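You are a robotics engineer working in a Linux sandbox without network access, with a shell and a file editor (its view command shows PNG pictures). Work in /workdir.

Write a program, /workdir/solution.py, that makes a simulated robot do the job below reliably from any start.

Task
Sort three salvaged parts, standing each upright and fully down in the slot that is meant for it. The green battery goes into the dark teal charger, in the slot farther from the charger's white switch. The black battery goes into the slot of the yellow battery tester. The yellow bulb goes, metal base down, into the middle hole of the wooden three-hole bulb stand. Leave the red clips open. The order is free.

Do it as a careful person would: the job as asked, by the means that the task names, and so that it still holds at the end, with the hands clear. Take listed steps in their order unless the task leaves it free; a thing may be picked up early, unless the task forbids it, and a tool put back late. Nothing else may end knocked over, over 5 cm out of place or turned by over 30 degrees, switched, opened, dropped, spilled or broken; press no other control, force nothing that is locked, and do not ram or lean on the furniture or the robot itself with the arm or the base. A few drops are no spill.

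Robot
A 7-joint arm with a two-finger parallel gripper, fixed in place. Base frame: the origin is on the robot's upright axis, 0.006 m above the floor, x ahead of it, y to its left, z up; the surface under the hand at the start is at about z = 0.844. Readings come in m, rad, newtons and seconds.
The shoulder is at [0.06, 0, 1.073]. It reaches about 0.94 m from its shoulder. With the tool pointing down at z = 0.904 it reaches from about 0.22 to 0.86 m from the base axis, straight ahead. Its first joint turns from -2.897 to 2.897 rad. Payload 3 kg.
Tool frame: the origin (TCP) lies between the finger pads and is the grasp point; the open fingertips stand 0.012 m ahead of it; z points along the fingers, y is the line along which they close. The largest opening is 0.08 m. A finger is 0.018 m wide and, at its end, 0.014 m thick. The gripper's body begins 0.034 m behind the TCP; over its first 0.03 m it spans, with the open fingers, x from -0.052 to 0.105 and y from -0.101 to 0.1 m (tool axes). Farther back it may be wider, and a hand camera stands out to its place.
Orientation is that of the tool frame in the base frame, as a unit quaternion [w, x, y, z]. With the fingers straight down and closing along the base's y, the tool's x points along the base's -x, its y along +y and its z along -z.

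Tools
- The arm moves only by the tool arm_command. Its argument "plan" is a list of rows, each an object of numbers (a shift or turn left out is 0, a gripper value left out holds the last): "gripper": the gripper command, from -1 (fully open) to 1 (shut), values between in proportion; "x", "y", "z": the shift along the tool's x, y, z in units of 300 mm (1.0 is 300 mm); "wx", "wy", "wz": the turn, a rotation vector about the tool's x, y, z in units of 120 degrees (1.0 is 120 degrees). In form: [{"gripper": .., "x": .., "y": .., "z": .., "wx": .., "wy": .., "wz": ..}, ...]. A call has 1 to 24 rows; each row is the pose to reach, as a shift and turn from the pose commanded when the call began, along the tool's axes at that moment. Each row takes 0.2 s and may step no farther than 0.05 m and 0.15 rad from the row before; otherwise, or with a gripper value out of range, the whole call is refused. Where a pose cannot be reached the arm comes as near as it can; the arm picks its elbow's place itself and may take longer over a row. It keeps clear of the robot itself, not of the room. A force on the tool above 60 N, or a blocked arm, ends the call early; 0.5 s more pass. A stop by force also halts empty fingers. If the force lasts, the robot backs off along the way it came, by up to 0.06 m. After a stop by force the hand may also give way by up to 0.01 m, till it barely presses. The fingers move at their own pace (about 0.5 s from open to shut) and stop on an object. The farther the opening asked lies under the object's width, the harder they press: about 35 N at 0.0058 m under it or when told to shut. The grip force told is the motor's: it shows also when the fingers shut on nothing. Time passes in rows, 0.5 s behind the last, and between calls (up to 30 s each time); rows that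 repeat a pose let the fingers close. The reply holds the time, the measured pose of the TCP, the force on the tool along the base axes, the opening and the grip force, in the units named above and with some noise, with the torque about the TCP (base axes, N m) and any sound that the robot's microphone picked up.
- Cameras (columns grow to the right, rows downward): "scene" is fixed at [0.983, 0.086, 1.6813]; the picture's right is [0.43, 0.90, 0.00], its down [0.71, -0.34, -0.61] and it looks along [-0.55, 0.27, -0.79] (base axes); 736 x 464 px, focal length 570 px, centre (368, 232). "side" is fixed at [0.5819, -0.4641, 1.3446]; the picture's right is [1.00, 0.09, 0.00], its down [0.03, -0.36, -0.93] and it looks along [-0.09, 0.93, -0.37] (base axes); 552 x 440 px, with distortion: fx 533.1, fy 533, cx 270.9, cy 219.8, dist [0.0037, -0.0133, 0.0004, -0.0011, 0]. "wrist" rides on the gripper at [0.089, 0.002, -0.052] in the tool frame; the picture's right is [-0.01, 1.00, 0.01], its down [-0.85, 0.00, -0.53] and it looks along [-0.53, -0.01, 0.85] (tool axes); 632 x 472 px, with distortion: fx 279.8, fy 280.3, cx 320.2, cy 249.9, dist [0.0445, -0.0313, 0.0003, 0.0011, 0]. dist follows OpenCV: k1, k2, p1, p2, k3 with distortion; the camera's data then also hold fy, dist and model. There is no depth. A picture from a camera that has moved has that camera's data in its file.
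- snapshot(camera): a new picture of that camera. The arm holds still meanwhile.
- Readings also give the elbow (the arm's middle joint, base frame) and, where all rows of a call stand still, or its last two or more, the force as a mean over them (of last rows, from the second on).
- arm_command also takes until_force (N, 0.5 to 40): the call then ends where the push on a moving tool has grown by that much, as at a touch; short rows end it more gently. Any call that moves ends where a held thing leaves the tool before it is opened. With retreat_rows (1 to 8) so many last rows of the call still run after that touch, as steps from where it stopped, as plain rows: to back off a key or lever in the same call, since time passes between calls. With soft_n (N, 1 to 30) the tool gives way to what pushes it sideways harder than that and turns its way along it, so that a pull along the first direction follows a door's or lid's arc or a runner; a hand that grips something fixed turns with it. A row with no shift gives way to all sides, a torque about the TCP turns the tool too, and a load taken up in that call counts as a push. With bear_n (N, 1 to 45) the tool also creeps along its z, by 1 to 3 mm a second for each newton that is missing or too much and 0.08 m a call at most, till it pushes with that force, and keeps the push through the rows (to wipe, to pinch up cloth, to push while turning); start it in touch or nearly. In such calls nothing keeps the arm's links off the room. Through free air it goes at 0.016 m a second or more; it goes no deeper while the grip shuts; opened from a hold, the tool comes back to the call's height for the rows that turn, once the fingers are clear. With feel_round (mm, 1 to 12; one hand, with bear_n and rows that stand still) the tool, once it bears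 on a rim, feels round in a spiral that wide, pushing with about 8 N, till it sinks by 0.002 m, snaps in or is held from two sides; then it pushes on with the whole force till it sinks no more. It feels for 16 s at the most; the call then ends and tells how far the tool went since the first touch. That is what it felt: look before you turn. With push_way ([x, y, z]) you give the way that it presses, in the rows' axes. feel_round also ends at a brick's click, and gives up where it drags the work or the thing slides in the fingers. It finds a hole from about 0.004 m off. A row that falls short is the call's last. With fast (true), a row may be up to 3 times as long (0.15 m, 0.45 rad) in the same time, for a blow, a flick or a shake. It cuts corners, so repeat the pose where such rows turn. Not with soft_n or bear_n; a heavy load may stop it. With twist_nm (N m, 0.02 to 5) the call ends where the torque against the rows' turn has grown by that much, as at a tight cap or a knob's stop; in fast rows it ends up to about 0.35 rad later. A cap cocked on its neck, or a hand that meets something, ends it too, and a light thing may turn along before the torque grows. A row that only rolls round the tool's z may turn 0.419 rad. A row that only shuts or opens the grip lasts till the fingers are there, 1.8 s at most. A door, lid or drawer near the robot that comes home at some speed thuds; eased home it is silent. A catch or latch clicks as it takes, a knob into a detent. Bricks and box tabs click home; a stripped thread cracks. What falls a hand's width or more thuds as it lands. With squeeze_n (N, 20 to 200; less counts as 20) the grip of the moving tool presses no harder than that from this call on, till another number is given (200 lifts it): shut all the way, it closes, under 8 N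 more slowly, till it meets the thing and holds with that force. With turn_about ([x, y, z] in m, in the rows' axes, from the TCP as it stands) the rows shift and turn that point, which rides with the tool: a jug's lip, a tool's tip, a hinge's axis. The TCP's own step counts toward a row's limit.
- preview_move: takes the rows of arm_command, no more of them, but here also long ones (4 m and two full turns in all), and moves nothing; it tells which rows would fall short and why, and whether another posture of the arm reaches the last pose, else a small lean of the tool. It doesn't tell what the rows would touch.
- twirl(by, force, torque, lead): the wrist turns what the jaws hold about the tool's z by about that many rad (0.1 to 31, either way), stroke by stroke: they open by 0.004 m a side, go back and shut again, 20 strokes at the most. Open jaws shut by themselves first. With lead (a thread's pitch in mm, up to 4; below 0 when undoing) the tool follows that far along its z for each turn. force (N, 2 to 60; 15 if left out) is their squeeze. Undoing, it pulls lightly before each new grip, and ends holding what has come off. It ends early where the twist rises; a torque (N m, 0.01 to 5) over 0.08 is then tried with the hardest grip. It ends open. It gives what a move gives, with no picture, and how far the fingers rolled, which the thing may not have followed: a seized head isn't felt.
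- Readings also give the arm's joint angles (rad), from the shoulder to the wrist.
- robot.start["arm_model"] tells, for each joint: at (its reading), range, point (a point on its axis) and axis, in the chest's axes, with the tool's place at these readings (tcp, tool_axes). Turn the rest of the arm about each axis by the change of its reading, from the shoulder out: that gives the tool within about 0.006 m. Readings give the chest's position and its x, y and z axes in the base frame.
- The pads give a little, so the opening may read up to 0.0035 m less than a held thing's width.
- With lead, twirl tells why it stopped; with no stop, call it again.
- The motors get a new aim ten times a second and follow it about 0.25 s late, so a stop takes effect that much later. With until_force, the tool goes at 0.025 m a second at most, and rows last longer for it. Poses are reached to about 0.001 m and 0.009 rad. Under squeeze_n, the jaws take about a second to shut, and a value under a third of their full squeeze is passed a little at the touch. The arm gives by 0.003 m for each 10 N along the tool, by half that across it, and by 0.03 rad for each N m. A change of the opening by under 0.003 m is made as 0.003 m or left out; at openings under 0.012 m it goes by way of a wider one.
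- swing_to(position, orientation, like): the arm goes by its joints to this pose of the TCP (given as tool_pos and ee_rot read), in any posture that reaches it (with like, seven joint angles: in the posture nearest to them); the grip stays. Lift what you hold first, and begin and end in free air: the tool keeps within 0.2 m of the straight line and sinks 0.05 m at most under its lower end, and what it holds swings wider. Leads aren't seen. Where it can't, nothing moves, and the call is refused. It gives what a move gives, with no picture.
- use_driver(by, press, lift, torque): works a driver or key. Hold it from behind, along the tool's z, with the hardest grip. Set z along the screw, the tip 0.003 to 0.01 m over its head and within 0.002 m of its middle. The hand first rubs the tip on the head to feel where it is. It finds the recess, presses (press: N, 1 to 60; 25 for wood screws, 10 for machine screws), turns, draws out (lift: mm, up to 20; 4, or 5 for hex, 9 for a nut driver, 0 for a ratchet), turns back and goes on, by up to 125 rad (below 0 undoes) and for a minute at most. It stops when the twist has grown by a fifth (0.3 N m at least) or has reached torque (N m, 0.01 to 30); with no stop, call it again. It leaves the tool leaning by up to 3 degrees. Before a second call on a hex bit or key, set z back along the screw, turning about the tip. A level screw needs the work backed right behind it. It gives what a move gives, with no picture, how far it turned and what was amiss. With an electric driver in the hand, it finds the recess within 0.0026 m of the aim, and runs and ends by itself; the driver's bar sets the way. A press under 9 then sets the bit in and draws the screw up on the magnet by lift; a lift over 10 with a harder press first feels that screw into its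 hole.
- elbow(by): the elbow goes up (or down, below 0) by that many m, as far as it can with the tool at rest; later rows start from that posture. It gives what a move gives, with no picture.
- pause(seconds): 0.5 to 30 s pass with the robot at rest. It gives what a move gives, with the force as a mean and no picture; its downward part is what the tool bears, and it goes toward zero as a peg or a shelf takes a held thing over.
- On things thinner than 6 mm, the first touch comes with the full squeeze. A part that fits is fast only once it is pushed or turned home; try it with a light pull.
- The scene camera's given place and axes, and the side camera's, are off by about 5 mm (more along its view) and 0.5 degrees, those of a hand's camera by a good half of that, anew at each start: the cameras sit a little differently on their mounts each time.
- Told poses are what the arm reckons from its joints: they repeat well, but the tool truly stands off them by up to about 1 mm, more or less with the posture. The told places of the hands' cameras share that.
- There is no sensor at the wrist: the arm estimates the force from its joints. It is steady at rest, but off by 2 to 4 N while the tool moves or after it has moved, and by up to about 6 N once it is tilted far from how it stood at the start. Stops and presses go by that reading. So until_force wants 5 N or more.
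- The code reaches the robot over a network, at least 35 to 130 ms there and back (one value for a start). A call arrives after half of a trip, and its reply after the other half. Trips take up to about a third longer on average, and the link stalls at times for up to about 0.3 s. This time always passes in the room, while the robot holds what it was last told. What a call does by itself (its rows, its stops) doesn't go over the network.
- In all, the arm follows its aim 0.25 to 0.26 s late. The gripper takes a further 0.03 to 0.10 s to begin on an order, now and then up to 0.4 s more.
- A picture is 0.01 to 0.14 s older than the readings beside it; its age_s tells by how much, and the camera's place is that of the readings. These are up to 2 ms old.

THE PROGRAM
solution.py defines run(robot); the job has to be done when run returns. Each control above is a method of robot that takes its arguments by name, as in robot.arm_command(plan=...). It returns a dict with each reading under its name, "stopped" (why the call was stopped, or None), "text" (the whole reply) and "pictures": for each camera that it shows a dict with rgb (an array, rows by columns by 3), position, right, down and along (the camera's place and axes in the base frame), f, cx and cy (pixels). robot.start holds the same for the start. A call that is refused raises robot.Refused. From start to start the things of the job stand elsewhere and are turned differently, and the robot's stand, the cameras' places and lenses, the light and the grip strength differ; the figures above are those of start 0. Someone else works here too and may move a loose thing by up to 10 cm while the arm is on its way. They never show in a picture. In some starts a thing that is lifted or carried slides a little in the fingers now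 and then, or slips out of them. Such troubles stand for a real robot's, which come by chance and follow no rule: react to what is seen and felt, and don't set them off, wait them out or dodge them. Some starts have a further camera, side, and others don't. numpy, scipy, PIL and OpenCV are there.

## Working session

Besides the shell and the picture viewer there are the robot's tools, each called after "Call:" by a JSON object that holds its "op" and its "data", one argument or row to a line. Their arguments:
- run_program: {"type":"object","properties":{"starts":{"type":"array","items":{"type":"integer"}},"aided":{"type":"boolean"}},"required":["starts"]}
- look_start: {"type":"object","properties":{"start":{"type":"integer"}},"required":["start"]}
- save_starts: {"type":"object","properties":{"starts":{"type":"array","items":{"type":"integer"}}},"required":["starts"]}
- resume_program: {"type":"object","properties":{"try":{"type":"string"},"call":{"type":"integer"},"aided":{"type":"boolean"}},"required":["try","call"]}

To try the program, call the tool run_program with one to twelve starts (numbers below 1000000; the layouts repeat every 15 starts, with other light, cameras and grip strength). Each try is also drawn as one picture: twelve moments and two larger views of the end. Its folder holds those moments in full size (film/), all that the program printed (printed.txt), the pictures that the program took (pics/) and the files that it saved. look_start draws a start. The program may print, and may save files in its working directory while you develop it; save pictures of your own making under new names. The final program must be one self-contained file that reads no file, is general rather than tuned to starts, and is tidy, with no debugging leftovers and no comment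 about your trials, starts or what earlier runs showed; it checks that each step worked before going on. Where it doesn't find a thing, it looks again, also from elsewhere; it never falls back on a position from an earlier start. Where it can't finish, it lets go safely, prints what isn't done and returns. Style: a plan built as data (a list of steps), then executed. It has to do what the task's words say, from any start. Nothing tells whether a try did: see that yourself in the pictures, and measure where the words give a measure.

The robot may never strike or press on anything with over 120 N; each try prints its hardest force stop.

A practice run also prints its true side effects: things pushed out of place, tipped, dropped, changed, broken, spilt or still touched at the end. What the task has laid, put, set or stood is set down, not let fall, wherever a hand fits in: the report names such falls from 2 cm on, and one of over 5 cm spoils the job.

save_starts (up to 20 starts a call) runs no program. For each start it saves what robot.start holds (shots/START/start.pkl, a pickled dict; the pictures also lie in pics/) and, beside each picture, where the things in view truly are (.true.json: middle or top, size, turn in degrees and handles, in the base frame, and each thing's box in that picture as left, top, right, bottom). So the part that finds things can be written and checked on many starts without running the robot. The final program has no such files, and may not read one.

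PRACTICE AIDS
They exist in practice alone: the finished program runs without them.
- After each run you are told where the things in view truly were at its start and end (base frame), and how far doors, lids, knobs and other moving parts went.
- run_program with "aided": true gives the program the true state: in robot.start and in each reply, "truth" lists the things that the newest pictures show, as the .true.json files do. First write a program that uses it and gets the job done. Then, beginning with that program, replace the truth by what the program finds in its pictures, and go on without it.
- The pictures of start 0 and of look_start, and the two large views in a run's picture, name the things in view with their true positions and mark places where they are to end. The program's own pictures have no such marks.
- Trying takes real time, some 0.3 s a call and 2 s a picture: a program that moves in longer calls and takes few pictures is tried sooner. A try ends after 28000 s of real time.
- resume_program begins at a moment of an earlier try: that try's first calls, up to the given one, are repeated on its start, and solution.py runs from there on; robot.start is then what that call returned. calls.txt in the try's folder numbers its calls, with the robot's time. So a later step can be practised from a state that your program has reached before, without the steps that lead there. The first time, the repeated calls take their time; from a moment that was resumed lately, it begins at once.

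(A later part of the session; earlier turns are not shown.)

```bash
cd /workdir/dev; cat parts/i_worker* parts/j_plan* parts/z_log*
```

```text
# ---------------------------------------------------------------- the steps of the job

Grip = namedtuple("Grip", "pitch roll yaw")
Choice = namedtuple("Choice", "merit pose turned")
by_merit = attrgetter("merit")
LIFT = 0.033


class Worker:
    """The steps of which the plan is made; each checks its outcome and raises Trouble if it is bad."""

    def __init__(self, robot):
        self.bench = Bench()
        self.mover = Mover(robot, self.bench)
        self.arm, self.kinematics = self.mover.arm, self.mover.kinematics
        scene = View(robot.start["pictures"]["scene"])
        eye, sight = scene.camera.p, scene.camera.R[:, 2]
        self.ahead = self.mover.outward(eye + sight * (self.bench.table - eye[2]) / sight[2])
        places = [place.p for name in THINGS for place in self.candidates(name, [scene])[:1]]
        if places:
            self.ahead = self.mover.outward(np.median(places, axis=0))
        self.finger_fits = []
        self.grip = self.pick = self.held = self.in_hand = self.taken_from = None
        self.stood_at, self.rim_touches = {}, Counter()

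    # ------------------------------------------------------------ finding

    def look_around(self, spread):
        angles = self.ahead + np.linspace(spread, -spread, 4)
        return list(map(self.mover.overview, angles, (0, -0.3, 0, -0.3))) + [self.mover.snap_scene()]

    def candidates(self, name, views):
        return self.bench.candidates(name, views, self.kinematics.shoulder + 0.55 * heading(self.ahead), 0.55)

    def guesses(self, name):
        """Where to look for a thing: where it was last seen, then where ever wider searches show it."""
        if name in self.bench.poses:
            yield self.bench.poses[name]
        self.bench.may_lie |= {name} & PARTS.keys()
        for spread in (0.35, 0.7):
            yield from self.candidates(name, self.look_around(spread))

    def find(self, name, looks):
        """Looks at a thing from two sides or more and measures its place."""
        for guess in self.guesses(name):
            for turned in (0.0, 0.4):
                try:
                    views = [self.mover.look(name, guess, side + turned, *rest) for side, *rest in looks]
                except NoWay:
                    continue
                fit = self.bench.locate(name, views, guess)
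                if fit:
                    return fit
                places = self.bench.candidates(name, views[-1:], guess.p, Bench.NEAR)
                if not places:
                    break
                guess = places[0]
        raise Trouble(f"the {name} was not found")

    def survey(self):
        """Finds everything roughly, and from its fingers how the wrist camera sits."""
        views = self.look_around(0.35)
        self.finger_fits = [Fit(partial(finger_edges, side), Pose(np.zeros(3), np.eye(3)), np.zeros(6), views[:-1], rides=True)
                            for side in (1, -1)]
        adjust(self.finger_fits, (35, 10, 3, 0), self.bench.mount)
        note("mount", self.bench.mount.amounts * Mount.SLACK * 1e3, np.array([f.support() for f in self.finger_fits]))
        for name in THINGS:
            for place in self.candidates(name, views)[:1]:
                self.bench.poses[name] = place
        if "charger" in self.bench.poses:
            self.bench.wall = placed(WALL_BODY, self.bench.poses["charger"])

    def calibrate(self):
        """Measures the wrist camera's place and the table's height, with the tester as a gauge."""
        gauge = self.find("tester", [(-0.9, 0.5, np.pi), (1.2, 0.5, -np.pi / 2), (0.0, 0.1, -0.3)])
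        for fit in self.finger_fits:
            fit.views = fit.views + gauge.views
        adjust(self.finger_fits + [gauge], (6, 2, 0, 0), self.bench.mount)
        note("mount", self.bench.mount.amounts * Mount.SLACK * 1e3, np.array([f.support() for f in self.finger_fits + [gauge]]), FIT=("tester", gauge))
        self.bench.poses["tester"] = gauge.pose
        self.bench.table = gauge.pose.p[2] - TESTER_HEIGHT

    def find_wall(self):
        self.find_holder(None, "charger")
        self.bench.wall = placed(WALL_BODY, self.bench.poses["charger"])

    def find_holder(self, part, holder):
        self.find(holder, [(0.9, 0.4), (-0.9, 0.4)])

    def find_part(self, part, holder):
        """Finds the part, and from the same pictures the other parts that stand near it."""
        fit = self.find(part, [(0.7, 0.6), (-0.7, 0.6)])
        for other in PARTS.keys() & self.bench.poses.keys() - {part}:
            if apart(self.bench.poses[other].p, fit.pose.p) < 0.15:
                self.bench.locate(other, fit.views, self.bench.poses[other])

    def still_there(self, name, view, tolerance):
        known = self.bench.poses[name]
        fit = self.bench.measure(name, [view], known, reaches=(5, 2, 0))
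        return fit is not None and apart(fit.pose.p[:2], known.p[:2]) < tolerance

    # ------------------------------------------------------------ choosing the grip

    def seat(self, part, holder):
        """The part's pose when it is fully down."""
        return Pose(self.bench.poses[holder].p - PARTS[part].foot * UP, np.eye(3))

    def back_of(self, holder):
        """The direction of the holder's far side."""
        pose = self.bench.poses[holder]
        flipped = holder == "bulb stand" and pose.R[:, 1] @ heading(self.mover.outward(pose.p)) < 0
        return bearing(pose.R[:, 1]) + np.pi * flipped

    def merit(self, room, pose, opening):
        """How freely the hand can come to a pose, lift from it and back out of it; 0 where it cannot."""
        poses = [pose, shifted(pose, LIFT * UP), shifted(pose, -0.03 * pose.R[:, 2]), shifted(pose, -0.07 * pose.R[:, 2])]
        gap = min(room.hand_gap(each, opening) for each in poses)
        joints = self.kinematics.posture(pose) if gap > 0.001 else None
        if joints is None:
            return 0.0
        postures = [self.kinematics.inverse(each, joints) for each in poses]
        if any(posture is None or np.abs(posture - joints).max() > 0.7 for posture in postures):
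            return 0.0
        links = min(room.links_gap(self.kinematics, posture) for posture in postures)
        strain = max(map(self.kinematics.strain, postures))
        return np.sqrt(ramp(gap, 0.001, 0.015) * ramp(links, 0.005, 0.025)) * np.exp(-1.5 * strain)

    def best_yaw(self, room, part, origin, hand):
        """Turns the hand's pose, given from a standing part's origin, round the part to where it does best."""
        best = Choice(0.0, None, None)
        for turned in sorted(np.radians(np.arange(-180, 180, 7.5)), key=abs):
            share = 1 - 0.1 * abs(turned)
            if share < best.merit:
                break
            pose = compose(Pose(origin, turn(UP * turned)), hand)
            best = max(best, Choice(share * self.merit(room, pose, PARTS[part].opening), pose, turned), key=by_merit)
        return best

    def choose_grip(self, part, holder):
        """Chooses a lean of the hand that leaves room both where the part is and where it goes."""
        room, origin = self.bench.room(without=part), self.bench.poses[part].p
        back, best = self.back_of(holder), 0.0

        def hand(*angles):
            return Pose(PARTS[part].waist * UP - hand_axes(*angles) @ PARTS[part].in_hand, hand_axes(*angles))

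        for pitch, roll, square in np.radians(PARTS[part].grips):
            put = self.best_yaw(room, part, self.seat(part, holder).p, hand(back + square, pitch, roll))
            if put.merit > best:
                pick = self.best_yaw(room, part, origin, hand(self.mover.outward(origin) + square - 0.2, pitch, roll))
                if put.merit * pick.merit > best:
                    best, self.grip, self.pick = put.merit * pick.merit, Grip(pitch, roll, square + put.turned), pick.pose
        if not best:
            raise Trouble(f"there is no room for the hand round the {part} or the {holder}")
        note("grip", np.degrees(self.grip), round(best, 2), "pick yaw %.0f" % np.degrees(wrapped(bearing(self.pick.R[:, 0]) - self.mover.outward(origin))))

    def put_axes(self, holder):
        return hand_axes(self.back_of(holder) + self.grip.yaw, self.grip.pitch, self.grip.roll)

    # ------------------------------------------------------------ taking up

    def hold(self, part, in_hand):
        self.held, self.in_hand = part, in_hand
        self.mover.load = placed(THINGS[part].body, in_hand) if part else NO_SPHERES

    def approach(self, part, opening):
        """Brings the open fingers round the part, and sees on the way that it is still there."""
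        self.arm.fingers(opening)
        above = shifted(self.pick, -0.07 * self.pick.R[:, 2])
        self.mover.travel(above, self.kinematics.inverse(above, self.kinematics.posture(self.pick)))
        if not self.still_there(part, self.mover.snap(), 0.005):
            raise PartLost("it has been moved")
        self.mover.line(self.pick, step=0.01, until_force=10)
        if not self.still_there(part, self.mover.snap(), 0.003):
            raise PartLost("it has been moved")
        if self.pick.p[2] < self.bench.table + 0.027 and self.arm.feel(shifted(self.pick, -0.01 * UP), 6):
            self.arm.line(shifted(self.arm.aim, 0.0005 * UP))

    def close(self, part):
        self.arm.fingers(0)
        if abs(self.arm.opening - PARTS[part].width) > 0.004:
            raise PartLost("the fingers did not close on it")
        self.taken_from = self.bench.poses.pop(part)
        origin, axes = compose(invert(self.arm.pose), self.taken_from)
        x = unit(np.cross([0, 1, 0], axes[:, 2]))
        self.hold(part, Pose(origin * [1, 0, 1], np.column_stack([x, np.cross(axes[:, 2], x), axes[:, 2]])))

    def grasp(self, part, holder):
        self.stood_at[part] = self.bench.poses[part].p
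        self.approach(part, PARTS[part].opening)
        self.close(part)

    def lift(self, part, holder):
        """Lifts the part clear, and sees that it has stayed between the fingers."""
        taken = self.in_hand
        self.mover.line(shifted(self.pick, LIFT * UP), step=0.008)
        self.measure_in_hand(self.mover.snap())
        if apart(self.in_hand.p, taken.p) > 0.007:
            raise PartLost("it slid in the fingers")
        self.mover.line(shifted(self.arm.aim, -0.05 * self.pick.R[:, 2]), step=0.015)

    def measure_in_hand(self, view):
        """Sees how far the part has slid or turned between the fingers."""
        best, pose = Bench.ENOUGH_SUPPORT, self.in_hand
        for slid, *turned in PARTS[self.held].slips:
            guess = compose(self.in_hand, Pose(-slid * UP, turn([*turned, 0])))
            fit = Fit(THINGS[self.held].edges, guess, PARTS[self.held].play, [view], rides=True, weight=0.5)
            adjust([fit], (10, 4, 1, 0))
            if fit.support() > best + 0.02:
                best, pose = fit.support(), fit.pose
                note("in hand", (fit.pose.p * 1e3).round(1), np.degrees(turn_vector(self.in_hand.R.T @ fit.pose.R)[:2]).round(1), "support %.2f" % fit.support(), FIT=(self.held, fit))
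            if best > 0.88:
                break
        self.hold(self.held, pose)

    # ------------------------------------------------------------ setting down

    def hand_for(self, target, axes):
        """The hand's pose, near the given axes, at which the held part has the target's origin and axis."""
        axes = least_turn(axes @ self.in_hand.R[:, 2], target.R[:, 2]) @ axes
        return Pose(target.p - axes @ self.in_hand.p, axes)

    def carry(self, part, holder):
        """Brings the part to where the camera sees both it and the slot, and checks both."""
        for _ in range(3):
            put = self.hand_for(self.seat(part, holder), self.put_axes(holder))
            poses = [shifted(put, turn(UP * bearing(put.R[:, 0])) @ shift) for shift in PARTS[part].stand_offs]
            self.mover.travel(min(poses, key=lambda pose: round(self.kinematics.strain(self.kinematics.posture(pose)), 1)))
            view = self.mover.snap()
            self.measure_in_hand(view)
            if self.still_there(holder, view, 0.002):
                return
            self.find_holder(part, holder)
        raise Trouble(f"the {holder} does not stay where it was")

    def lower(self, put, lowest, probes):
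        """Lowers the part by touch, also a little to each side if need be; tells whether it got down."""
        for aside in [np.zeros(3)] + [0.002 * heading(2 * np.pi * k / probes) for k in range(probes)]:
            if aside.any():
                self.mover.line(shifted(put, (self.arm.aim.p[2] - put.p[2]) * UP + aside))
            touched = self.arm.feel(shifted(put, aside + max(lowest - put.p[2], -0.012) * UP), 7)
            note("short %.1f" % ((self.arm.pose.p[2] - put.p[2]) * 1e3), touched, self.arm.force, SNAP=(self.held, dict(SORTING)[self.held]))
            if not touched or self.arm.pose.p[2] - put.p[2] < 0.009 or self.arm.opening < PARTS[self.held].width / 2:
                return True
            self.mover.line(shifted(self.arm.aim, 0.006 * UP))
        return False

    def insert(self, part, holder):
        """Lowers the part into its slot, till it stands or the fingertips are at the collar."""
        put = self.hand_for(self.seat(part, holder), self.put_axes(holder))
        above = shifted(put, (COLLAR_HEIGHT + 0.015) * UP)
        lowest = self.bench.poses[holder].p[2] + COLLAR_HEIGHT + fingertip_depth(put.R) + 0.0005
        self.mover.line(above, step=0.015)
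        if not self.lower(put, lowest, probes=6 * (self.rim_touches[part] % 2)):
            self.rim_touches[part] += 1
            self.mover.line(shifted(self.arm.aim, 0.015 * UP))
            self.back_out(0.04)
            raise Trouble("it met the rim of the slot")

    def back_out(self, distance=0.07):
        self.arm.line(shifted(self.arm.aim, -distance * self.arm.aim.R[:, 2]), step=0.015)

    def release(self, part, holder=None):
        origin, axes = compose(self.arm.pose, self.in_hand)
        self.bench.poses[part] = Pose(origin, np.eye(3) if upright(Pose(origin, axes)) else axes)
        self.hold(None, None)
        self.arm.fingers(PARTS[part].width + 0.014)
        self.back_out()

    def set_down(self, target, axes):
        """Sets the held part down somewhere else than in its slot."""
        put = self.hand_for(target, axes)
        if apart(self.arm.pose.p, put.p) > 0.045:
            self.mover.travel(shifted(put, LIFT * UP - 0.05 * put.R[:, 2]))
            self.measure_in_hand(self.mover.snap())
            put = self.hand_for(target, axes)
        self.mover.line(shifted(put, min(self.arm.aim.p[2] - put.p[2], LIFT) * UP), step=0.015)
        if not self.lower(put, self.bench.table, probes=6):
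            raise Trouble("it could not be set down")
        self.release(self.held)

    def clear_hand(self, part=None, holder=None):
        """Puts a part that is still held back where it came from, and takes the hand out from among the things."""
        part = self.held
        if part and self.arm.opening > PARTS[part].width / 2:
            self.set_down(self.taken_from, self.pick.R)
        elif part:
            self.bench.poses[part] = Pose(np.r_[self.arm.pose.p[:2], self.taken_from.p[2]], self.taken_from.R)
            self.bench.may_lie.add(part)
            self.hold(None, None)
            self.back_out(0.04)
            self.arm.fingers(PARTS[part].opening)
        elif self.bench.room().hand_gap(self.arm.pose, self.arm.opening) < 0.015:
            self.arm.fingers(self.arm.opening + 0.008)
            self.back_out()

    def give_up(self):
        """Empties the hand; a part that cannot be put back is lowered till it rests on something."""
        for _ in range(2):
            with suppress(Trouble):
                self.clear_hand()
        if self.held:
            with suppress(Trouble):
                self.arm.feel(shifted(self.arm.aim, (self.bench.table - self.arm.aim.p[2]) * UP), 6)
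                self.release(self.held)

    def withdraw(self):
        self.mover.overview(self.ahead, 0)

    # ------------------------------------------------------------ a part that has fallen over

    def low_picks(self, room, part, middle, opening, all_axes):
        """The best pose, with one of these axes, of the hand round a lying part."""
        floor = middle[2] - PARTS[part].width / 2
        poses = [Pose(np.r_[middle[:2], max(middle[2], floor + fingertip_depth(axes)) + 0.003], axes) for axes in all_axes]
        return max((Choice(self.merit(room, pose, opening), pose, 0) for pose in poses), key=by_merit)

    def pull_clear(self, room, part):
        """Takes a battery that lies along the tray's rim by its ends, and lays it nearer to the middle."""
        origin, axes = self.bench.poses[part]
        middle, length = origin + axes[:, 2] * (BATTERY_FOOT + BATTERY_NUB) / 2, BATTERY_NUB - BATTERY_FOOT
        away = unit((middle - min(room.spheres[:, :3], key=partial(apart, origin))) * [1, 1, 0])
        across = [hand_axes(bearing(axes[:, 2]) + side * np.pi / 2) for side in (1, -1)]
        pick = self.low_picks(room, part, middle + 0.005 * np.cross(np.cross(axes[:, 2], away), axes[:, 2]), length + 0.008, across)
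        if PARTS[part] is not BATTERY or not pick.merit:
            raise Trouble("it lies where the fingers cannot get round it")
        self.pick = pick.pose
        self.approach(part, length + 0.008)
        self.arm.fingers(0)
        for shift in (0.003 * UP, 0.03 * away):
            self.mover.line(shifted(self.arm.aim, shift), step=0.006)
        self.arm.feel(shifted(self.arm.aim, -0.01 * UP), 6)
        self.arm.fingers(length + 0.008)
        self.back_out()

    def turn_up(self, room, part, holder):
        """Takes a lying part from above and stands it, from the side, on the bare table or the bulb in its lamp."""
        lying = self.bench.poses[part]
        if PARTS[part] is BULB:
            places = [self.stood_at[part]] if part in self.stood_at else []
        else:
            places = [place - BATTERY_FOOT * UP for place in self.bench.bare_places(self.look_around(0.35), lying.p)]
        tip_up = turn(UP * (self.mover.outward(lying.p) - bearing(lying.R[:, 2]))) @ least_turn(lying.R[:, 2], UP)
        hand = compose(Pose(-tip_up @ lying.p, tip_up), self.pick)
        puts = [self.best_yaw(room, part, place, hand) for place in places]
        if not any(map(by_merit, puts)):
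            raise Trouble("there is no room to stand it up")
        best = np.argmax(list(map(by_merit, puts)))
        note("turn up", places[best], [round(put.merit, 2) for put in puts], self.kinematics.posture(puts[best].pose))
        self.approach(part, PARTS[part].width + 0.01)
        self.close(part)
        self.lift(part, holder)
        self.set_down(Pose(places[best], np.eye(3)), puts[best].pose.R)

    def stand_up(self, part, holder):
        """Sees to it that the part stands upright, so that it can be taken from above."""
        for _ in range(3):
            origin, axes = self.bench.poses[part]
            if upright(Pose(origin, axes)):
                return
            room = self.bench.room(without=part, more=placed(TRAY_RIM, self.find("tray", [(0.9, 0.3), (-0.9, 0.3)]).pose))
            along = [hand_axes(bearing(axes[:, 2]), pitch) for pitch in np.radians(PARTS[part].lying_pitches)]
            pick = self.low_picks(room, part, origin, PARTS[part].width + 0.01, along)
            if pick.merit:
                self.pick = pick.pose
                self.turn_up(room, part, holder)
            else:
                self.pull_clear(room, part)
            self.find_part(part, holder)
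        raise Trouble("it does not stay upright")

    # ------------------------------------------------------------ checking

    def height_over_seat(self, part, holder):
        seat = self.seat(part, holder)
        for sides in ((1.2, -1.2), (0.6, -0.6)):
            views = [self.mover.look(part, seat, side, 0.6) for side in sides]
            fits = [self.bench.measure(part, views, shifted(seat, height * UP), (8, 3, 0, 0)) for height in (0, 0.005, 0.012)]
            fit = max(filter(None, fits), key=Fit.support, default=None)
            if fit and apart(fit.pose.p[:2], seat.p[:2]) < 0.01:
                self.bench.poses[part] = fit.pose
                return fit.pose.p[2] - seat.p[2]
            self.find_holder(part, holder)
            seat = self.seat(part, holder)
        raise PartLost("it is not in its slot")

    def inspect(self, part, holder):
        """Sees that the part stands in its slot; where it stands proud, the shut fingertips press it home."""
        height = self.height_over_seat(part, holder)
        note("height %.1f" % (height * 1e3))
        if height < 0.0015:
            return
        axes = self.put_axes(holder)
        top = Pose(self.bench.poses[part].p + PARTS[part].top * UP - axes @ [-0.004, 0, 0.011], axes)
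        self.arm.fingers(0)
        self.mover.travel(shifted(top, 0.01 * UP - 0.06 * axes[:, 2]))
        self.mover.line(shifted(top, 0.01 * UP), step=0.015)
        if self.arm.feel(shifted(top, -0.015 * UP), 7):
            self.arm.press_down(self.arm.pose.p[2] - height - 0.003, PARTS[part].push)
        self.back_out()
        self.arm.fingers(PARTS[part].opening)
        if self.height_over_seat(part, holder) > 0.0025:
            raise Trouble("it does not go fully down")


# ---------------------------------------------------------------- the plan

Step = namedtuple("Step", "goal action arguments fallback")
SORTING = [("yellow bulb", "bulb stand"), ("black battery", "tester"), ("green battery", "charger")]
# Each action, and the action from which to go on when it fails.
PREPARING = [(Worker.survey, Worker.survey),
             (Worker.calibrate, Worker.survey),
             (Worker.find_wall, Worker.survey)]
HANDLING = [(Worker.clear_hand, Worker.clear_hand),
            (Worker.find_holder, Worker.clear_hand),
            (Worker.find_part, Worker.clear_hand),
            (Worker.stand_up, Worker.clear_hand),
            (Worker.choose_grip, Worker.clear_hand),
            (Worker.grasp, Worker.clear_hand),
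            (Worker.lift, Worker.clear_hand),
            (Worker.carry, Worker.carry),
            (Worker.insert, Worker.carry),
            (Worker.release, Worker.inspect),
            (Worker.inspect, Worker.inspect)]
ATTEMPTS = 6


def build_plan():
    plan = [Step("surveying the bench", action, (), fallback) for action, fallback in PREPARING]
    for part, holder in SORTING:
        plan += [Step(f"standing the {part} in the {holder}", action, (part, holder), fallback)
                 for action, fallback in HANDLING]
    return plan + [Step("taking the hand away", Worker.withdraw, (), Worker.withdraw)]


def run(robot):
    worker, plan = Worker(robot), build_plan()
    index, failures = 0, Counter()
    while index < len(plan):
        step = plan[index]
        try:
            note("STEP", step.action.__name__, step.arguments)
            step.action(worker, *step.arguments)
            index += 1
        except Trouble as trouble:
            note("TROUBLE", trouble, SNAP=())
            failures[step.goal] += 1
            own = {other.action: k for k, other in enumerate(plan) if other.goal == step.goal}
            if failures[step.goal] < ATTEMPTS:
                print(f"Trying again: {step.goal}, as {trouble}.")
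                index = own[Worker.clear_hand if isinstance(trouble, PartLost) else step.fallback]
            else:
                print(f"Not done: {step.goal}, as {trouble}.")
                worker.give_up()
                index = max(own.values()) + 1


import pickle, time, traceback
np.set_printoptions(precision=3, suppress=True, linewidth=200, legacy="1.25")
_run = run
_NAMES = {"charger": "left charger slot", "tester": "battery tester slot", "bulb stand": "middle bulb stand hole",
          "green battery": "rechargeable battery", "black battery": "alkaline battery", "yellow bulb": "light bulb"}


class _Spy:
    def __init__(self, robot):
        self._r = robot; self.start = robot.start; self.Refused = robot.Refused; self.log = [("start", {}, robot.start)]; self.truth = []
    def __getattr__(self, name):
        def call(**kw):
            try: r = getattr(self._r, name)(**kw)
            except self.Refused as e:
                note("REFUSED", e, [l for l in self.log if "tool_pos" in l[2]][-1][2]["joint angles"], np.round(kw.get("like", 0), 2)); raise
            self.log.append((name, kw, r))
            if name == "snapshot": self.truth = r.get("truth", [])
            return r
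        return call


def _true(name, near):
    c = [(np.array(t.get("centre") or t["top"]), t) for t in _spy.truth if t["name"] == _NAMES[name]]
    return min(c, key=lambda c: apart(c[0], near)) if c else (None, None)


_lines, _fits = [], []
def note(*a, FIT=None, SNAP=None):
    a = list(a)
    if FIT:
        name, fit = FIT; P = fit.pose_in(fit.views[-1])
        c = P.p + P.R[:, 2] * (-.023 if name == "yellow bulb" else -.0168 if name in PARTS else 0)
        t, raw = _true(name, c)
        if t is not None: a += ["ERR", ((c - t) * 1e3).round(1)]
        for v, pts, nrm, found, trust in fit.sights:
            Q = fit.pose_in(v); u = v.project(pts @ Q.R.T + Q.p)
            k = next(i for i, l in enumerate(_spy.log) for p in l[2].get("pictures", {}).values() if p["rgb"].shape == v.rgb.shape and np.array_equal(p["rgb"][::40], v.rgb[::40]))
            _fits.append((len(_spy.log) - 1, name, k, u, (np.abs((u * nrm).sum(1) - found) < 1.0) & (trust > .1)))
    if SNAP is not None and "truth" in _spy.start:
        _spy.snapshot(camera="wrist")
        if SNAP:
            (p, raw), (h, _) = (_true(n, [l for l in _spy.log if "tool_pos" in l[2]][-1][2]["tool_pos"]) for n in SNAP)
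            if p is not None and h is not None: a += ["TRUE OFFSET", ((p - h) * 1e3).round(), "tilt", raw["tilt"]]
    _lines.append("[%d] " % (len(_spy.log) - 1) + " ".join(str(x) for x in a))


def run(robot):
    global _spy
    _spy = _Spy(robot)
    t = time.process_time()
    try:
        _run(_spy)
    finally:
        for n, kw, r in _spy.log:
            for p in r.get("pictures", {}).values():
                p["rgb"] = cv2.imencode(".png", p["rgb"])[1]
        pickle.dump(_spy.log, open("log.pkl", "wb"))
        pickle.dump(_fits, open("fits.pkl", "wb"))
        open("notes.txt", "w").write("\n".join(_lines) + "\ncpu %.1f\n" % (time.process_time() - t))
```

```bash
cd /workdir/dev; cat parts/d_edges* parts/e_shapes*
```

```text
# ---------------------------------------------------------------- fitting shapes to edges
# An edge sample is a row: point (3), direction along the edge (3), direction outward (3),
# and the change of colour to expect on the way out (3; zero where it is unknown).

ANY = np.zeros(3)
LIGHTER = unit(np.ones(3))
DARKER = -LIGHTER


def samples(points, along, outward, change):
    return np.hstack(np.broadcast_arrays(points, along, outward, change))


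def straight_edge(a, b, outward, change, count):
    return samples(np.linspace(a, b, count + 2)[1:-1], unit(np.subtract(b, a)), np.array(outward, float), change)


def rectangle_edges(left, right, front, back, height, change, gap=0.004):
    corners = np.array([(left, front, height), (right, front, height), (right, back, height), (left, back, height)])
    return np.vstack([straight_edge(a, b, unit(np.cross(b - a, UP)), change, round(np.linalg.norm(b - a) / gap) - 1)
                      for a, b in zip(corners, np.roll(corners, -1, axis=0))])


def ring_edges(centre, radius, change, count=32):
    angles = np.arange(count) * 2 * np.pi / count
    outward = np.column_stack([np.cos(angles), np.sin(angles), np.zeros(count)])
    return samples(centre + radius * outward, np.cross(UP, outward), outward, change)


def facing(edges, eye, slope=0.0):
    """Tells which samples of a ring lie where a wall of that slope faces the eye."""
    return np.sum((eye - edges[:, :3]) * (edges[:, 6:9] - slope * UP), axis=1) > 0


def outline_edges(heights, radii, slopes, eye, change=ANY):
    """The outline, as the eye sees it, of a body turned about the z axis."""
    heights, radii, slopes = np.broadcast_arrays(heights, radii, slopes)
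    cosine = (radii + slopes * (eye[2] - heights)) / max(np.hypot(*eye[:2]), 1e-6)
    seen = np.abs(cosine) < 1
    half = np.arccos(cosine[seen])
    angles = bearing(eye) + np.r_[half, -half]
    heights, radii, slopes = (np.tile(v[seen], 2)[:, None] for v in (heights, radii, slopes))
    radial = np.column_stack([np.cos(angles), np.sin(angles), np.zeros(len(angles))])
    points, outward = radii * radial + heights * UP, unit(radial - slopes * UP)
    return samples(points, unit(np.cross(outward, eye - points)), outward, change)


def lathe_edges(profile, eye, gap=0.003):
    """The outline of a body whose profile (height, radius) is made of straight pieces."""
    edges, slope_below = [], 1e6
    for low, high in zip(profile, profile[1:]):
        slope = (high[1] - low[1]) / (high[0] - low[0])
        flank = np.linspace(low, high, round(apart(low, high) / gap) + 1)[1:-1]
        ring = ring_edges(low[0] * UP, low[1], ANY, round(2 * np.pi * low[1] / gap))
        edges += [outline_edges(*flank.T, slope, eye), ring[facing(ring, eye, slope) != facing(ring, eye, slope_below)]]
        slope_below = slope
    edges = np.vstack(edges)
    on_ray = edges[:, :3] + np.linspace(-0.07, 0.07, 16)[:, None, None] * unit(eye - edges[:, :3])
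    inside = np.hypot(on_ray[..., 0], on_ray[..., 1]) < np.interp(on_ray[..., 2], *profile.T, left=0, right=0) - 0.0002
    return edges[~inside.any(axis=0)]


def behind_spheres(eye, points, spheres):
    rays = points - eye
    reach = np.clip((spheres[:, :3] - eye) @ rays.T / np.sum(rays ** 2, axis=1), 0, 1)
    miss = np.linalg.norm(eye + reach[..., None] * rays - spheres[:, None, :3], axis=2)
    return np.any(miss < spheres[:, 3:], axis=0)


def behind_hand(eye, points, tool, opening):
    """Tells which points the hand's body or fingers hide from the eye."""
    origin, rays = (eye - tool.p) @ tool.R, (points - eye) @ tool.R + 1e-12
    hidden = np.zeros(points.shape[:-1], bool)
    for box in np.delete(hand_boxes(opening), [3, 4], axis=0):
        a, b = (box[0] - 0.001 - origin) / rays, (box[1] + 0.001 - origin) / rays
        enter, leave = np.minimum(a, b).max(axis=-1), np.maximum(a, b).min(axis=-1)
        hidden |= (enter < leave) & (enter > 0) & (enter < 1)
    return hidden


class Fit:
    """A shape whose pose is fitted to the edges in some views.

    slack holds how far the pose may be off, in three shifts and three turns along the shape's
    own axes. The pose of a shape that rides with the hand is in the tool frame."""

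    def __init__(self, edges, pose, slack, views, screens=NO_SPHERES, rides=False, weight=1.0):
        self.edges, self.guess, self.views, self.screens = edges, pose, views, screens
        self.slack, self.rides, self.weight = np.array(slack, float), rides, weight
        self.free = self.slack > 0
        self.pose, self.amounts, self.sights = pose, np.zeros(self.free.sum()), []

    def move(self, amounts):
        self.amounts, change = amounts, np.zeros(6)
        change[self.free] = amounts * self.slack[self.free]
        self.pose = Pose(self.guess.p + self.guess.R @ change[:3], self.guess.R @ turn(change[3:]))

    def pose_in(self, view):
        return compose(view.tool, self.pose) if self.rides else self.pose

    def expected(self, view):
        """The visible samples, their pixels and their outward directions in the picture."""
        pose, eye = self.pose_in(view), view.camera.p
        edges = self.edges((eye - pose.p) @ pose.R, view)
        points = edges[:, :3] @ pose.R.T + pose.p
        seen = view.shows(view.project(points)) & ~behind_spheres(eye, points, self.screens)
        if not self.rides:
            seen &= ~behind_spheres(eye, points, view.load)
        if view.tool and self.free.any():
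            seen &= ~behind_hand(eye, points, view.tool, view.opening)
        edges, points = edges[seen], points[seen]
        pixels = view.project(points)
        along, outward = (view.project(points + 1e-4 * edges[:, k:k + 3] @ pose.R.T) - pixels for k in (3, 6))
        normals = unit(along[:, ::-1] * [1, -1] + 1e-12)
        return edges, pixels, normals * np.where(np.sum(normals * outward, axis=1) < 0, -1, 1)[:, None]

    def search(self, reach):
        """Finds, in each view, the edge that belongs to each sample, within reach pixels."""
        self.sights = []
        offsets = np.arange(-reach - 3, reach + 3.01, 0.5)
        for view in self.views:
            edges, pixels, normals = self.expected(view)
            if len(edges) < 8:
                continue
            colours = view.colours(pixels[:, None] + offsets[:, None] * normals[:, None])
            slope = 2 * ndimage.gaussian_filter1d(colours, 1.2, axis=1, order=1)
            change = edges[:, None, 9:]
            strength = np.where(change.any(axis=2), np.sum(slope * change, axis=2), np.linalg.norm(slope, axis=2))
            strength = np.maximum(strength, 0)
            rows = np.arange(len(edges))
            # The whole shape is slid to its best place first, so that samples agree on their edges.
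            slides = np.array(list(itertools.product(np.arange(-reach, reach + 1), repeat=2)))
            slides = slides[np.linalg.norm(slides, axis=1) <= reach] @ normals.T
            scores = np.sqrt(strength)[rows, np.rint(2 * (slides - offsets[0])).astype(int)].sum(axis=1)
            away = offsets[1:-1] - slides[np.argmax(scores)][:, None]
            before, here, after = strength[:, :-2], strength[:, 1:-1], strength[:, 2:]
            merit = here * np.exp(-away ** 2 / 6) * ((here > before) & (here >= after) & (np.abs(away) < 3))
            best = np.argmax(merit, axis=1)
            before, here, after = before[rows, best], here[rows, best], after[rows, best]
            found = offsets[best + 1] + np.clip(0.25 * (after - before) / (2 * here - before - after + 1e-9), -0.5, 0.5)
            trust = ramp(here - 2.2 * view.grain, 0.3, 5.3) * (merit[rows, best] > 0)
            self.sights.append((view, edges[:, :3], normals, np.sum(pixels * normals, axis=1) + found, trust))

    def misses(self):
        """For each view, how many pixels each sample lies off its edge, and the edge's trust."""
        for view, points, normals, found, trust in self.sights:
            pose = self.pose_in(view)
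            yield np.sum(view.project(points @ pose.R.T + pose.p) * normals, axis=1) - found, trust

    def support(self):
        """The share of the samples that lie on an edge, in the view where it is least."""
        if len(self.sights) < len(self.views):
            return 0.0
        return min(np.mean((np.abs(miss) < 1.0) & (trust > 0.1)) for miss, trust in self.misses())


def adjust(fits, reaches=(5, 2, 0, 0), mount=None):
    """Fits shapes to their views; with a mount, the wrist camera's place is fitted along."""
    movers = fits + ([mount] if mount else [])
    ends = np.cumsum([len(mover.amounts) for mover in movers])

    def residuals(amounts):
        for mover, part in zip(movers, np.split(amounts, ends)):
            mover.move(part)
        return np.concatenate([amounts] + [
            fit.weight * np.sign(miss) * np.sqrt(trust * np.log1p((miss / spread) ** 2))
            for fit in fits for miss, trust in fit.misses()])

    amounts = np.concatenate([mover.amounts for mover in movers])
    for reach in reaches:
        spread = 0.6 + 0.4 * reach
        for fit in fits:
            fit.search(reach)
        amounts = amounts + least_squares(lambda step: residuals(amounts + step), np.zeros(len(amounts)),
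                                          xtol=1e-4, ftol=1e-4, max_nfev=15).x
        residuals(amounts)


class Mount:
    """How the wrist camera truly sits, against its told place."""

    SLACK = np.array([0.003, 0.003, 0.005, 0.005, 0.005, 0.005])

    def __init__(self):
        self.amounts, self.views = np.zeros(6), []

    def add(self, view):
        self.views.append(view)
        view.correct(self.amounts * self.SLACK)
        return view

    def move(self, amounts):
        self.amounts = amounts
        for view in self.views:
            view.correct(amounts * self.SLACK)


# ---------------------------------------------------------------- what the things are like
# A holder's origin is the floor of the slot that is to be filled, with y toward its back.
# A part's origin lies on its axis, in the battery's cap or the bulb's globe, with z toward its top.

COLLAR_HEIGHT = 0.0218
BATTERY_RADIUS, BATTERY_FOOT, BATTERY_CAP, BATTERY_TOP, BATTERY_NUB = 0.00685, -0.042, -0.0048, 0.0062, 0.0085
GLOBE_RADIUS, BULB_FOOT = 0.0298, -0.076
BULB_PROFILE = np.array([(-70.3, 12.6), (-49.3, 13.2), (-30.7, 16.3), (-13.4, 27.1),
                         (1.9, 29.9), (20.2, 24.9), (28.4, 14.1), (30.0, 0.0)]) / 1000
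HOLE_SPACING = 0.066
# Along the charger: the slot to be filled lies at 0, then comes the other slot, then the white switch.
OTHER_SLOT = 0.04
REDDER = unit(np.array([1.0, 0.0, -1.0]))


def finger_edges(side, eye, view):
    """The dark pad of one finger, in the tool frame."""
    front, rear, tip, heel = 0.0089, -0.00835, 0.0094, -0.0057
    edges = np.vstack([
        straight_edge((front, 0.0093, heel), (front, 0.0093, tip), (0, 1, 0), LIGHTER, 10),
        straight_edge((front, 0.002, tip), (front, 0.0093, tip), (0, 0, 1), LIGHTER, 8),
        straight_edge((rear, 0.0083, heel), (front, 0.0083, heel), (0, 1, 0), LIGHTER, 10),
        straight_edge((rear, 0.001, heel), (rear, 0.0083, heel), (-1, 0, 0), LIGHTER, 8),
        straight_edge((front, 0.0142, heel), (front, 0.0142, tip), (0, 1, 0), ANY, 8)])
    edges[:, 1] += view.opening / 2
    edges[:, [1, 4, 7]] *= side
    return edges


def collar_sides(radius, eye, change):
    slanted = np.hypot(*eye[:2]) > 0.35 * eye[2]
    return outline_edges(np.linspace(0.004, 0.018, 5 if slanted else 0), radius, 0, eye, change)


def collar_edges(x, inner, outer, eye, change):
    edges = np.vstack([ring_edges(COLLAR_HEIGHT * UP, inner, LIGHTER), ring_edges(COLLAR_HEIGHT * UP, outer, change),
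                       collar_sides(outer, eye - [x, 0, 0], change)])
    edges[:, 0] += x
    return edges


def charger_edges(eye, view):
    display = rectangle_edges(-0.0147, 0.0606, -0.0581, -0.0339, 0.0004, DARKER, gap=0.003)
    return np.vstack([display] + [collar_edges(x, 0.0093, 0.0116, eye, ANY) for x in (0, OTHER_SLOT)])


def tester_edges(eye, view):
    radius = 0.0115
    top, foot = ring_edges(COLLAR_HEIGHT * UP, radius, REDDER), ring_edges(0 * UP, radius, REDDER)
    near = facing(foot, eye)
    display = rectangle_edges(-0.0311, 0.0311, -0.053, -0.0269, 0.0004, REDDER)
    return np.vstack([display, top[~near], foot[near], collar_sides(radius, eye, REDDER)])


def stand_edges(eye, view):
    board = [straight_edge((-0.09, y, -0.001), (0.09, y, -0.001), (0, np.sign(y), 0), ANY, 24) for y in (0.0373, -0.0373)]
    return np.vstack(board + [collar_edges(0, 0.0154, 0.0179, eye, DARKER)])


def tray_edges(eye, view):
    return rectangle_edges(-0.1, 0.1, -0.065, 0.065, 0, REDDER, gap=0.008)


def battery_edges(eye, view):
    foot, cap, top = (ring_edges(height * UP, BATTERY_RADIUS, ANY) for height in (BATTERY_FOOT, BATTERY_CAP, BATTERY_TOP))
    near = facing(foot, eye)
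    sides = outline_edges(np.linspace(BATTERY_FOOT + 0.003, BATTERY_TOP - 0.002, 16), BATTERY_RADIUS, 0, eye)
    return np.vstack([sides, top[near | (eye[2] > BATTERY_TOP)], cap[near], foot[near | (eye[2] < BATTERY_FOOT)]])


def bulb_edges(eye, view):
    seam = ring_edges(BULB_PROFILE[1, 0] * UP, BULB_PROFILE[1, 1], -REDDER, 40)
    seam = seam[facing(seam, eye) & ~behind_spheres(eye, seam[:, :3], BULB_BODY[-2:])]
    seam[:, 6:9] = -UP
    return np.vstack([lathe_edges(BULB_PROFILE, eye), seam])


def clear_of_collar(part, eye, view):
    """The edges of a part that show while it stands in a collar."""
    edges = THINGS[part].edges(eye, view)
    return edges[edges[:, 2] > PARTS[part].foot + 0.028]


def clip_body(x):
    return np.vstack([slab([x - 0.004, 0.0185, 0], [0.008, 0, 0], [0, 0, 0.053], 0.0045, 0.006),
                      slab([x - 0.004, 0.0185, 0.053], [0.008, 0, 0], [0, 0.006, 0.031], 0.0045, 0.006)])


BATTERY_BODY = beads((BATTERY_FOOT + 0.006) * UP, 0.002 * UP, 0.008, 0.007)
BULB_BODY = np.vstack([beads((BULB_FOOT + 0.012) * UP, -0.03 * UP, 0.016, 0.01), [0, 0, -0.012, 0.028], [0, 0, 0, 0.0305]])
CHARGER_BODY = np.vstack([clip_body(0), clip_body(OTHER_SLOT),
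                          slab([-0.025, -0.065, -0.012], [0.14, 0, 0], [0, 0.09, 0], 0.01, 0.016)])
TESTER_BODY = np.vstack([clip_body(0), slab([-0.037, -0.09, -0.012], [0.074, 0, 0], [0, 0.11, 0], 0.01, 0.016)])
STAND_BODY = np.vstack([BULB_BODY + [x, 0, -BULB_FOOT, 0] for x in (HOLE_SPACING, -HOLE_SPACING)]
                       + [slab([-0.095, -0.033, -0.008], [0.19, 0, 0], [0, 0.066, 0], 0.005, 0.016)])
RED_BOX_BODY = np.vstack([slab([-0.04, -0.033, z], [0.08, 0, 0], [0, 0.066, 0], 0.012, 0.015) for z in (0.002, -0.03)])
TRAY_RIM = np.array([(*edge[:3], 0.003) for edge in rectangle_edges(-0.098, 0.098, -0.063, 0.063, -0.003, ANY)])
# The charger stands with its back to the wall, under the front of a hanging cabinet.
WALL_BODY = np.vstack([slab([-0.3, 0.17, 0], [1.1, 0, 0], [0, 0, 0.28], 0.03, 0.045),
                       slab([-0.1, 0.05, 0.305], [0.8, 0, 0], [0, 0, 0.36], 0.028, 0.03),
                       slab([-0.1, 0.09, 0.305], [0.8, 0, 0], [0, 0.04, 0], 0.028, 0.04)])
```

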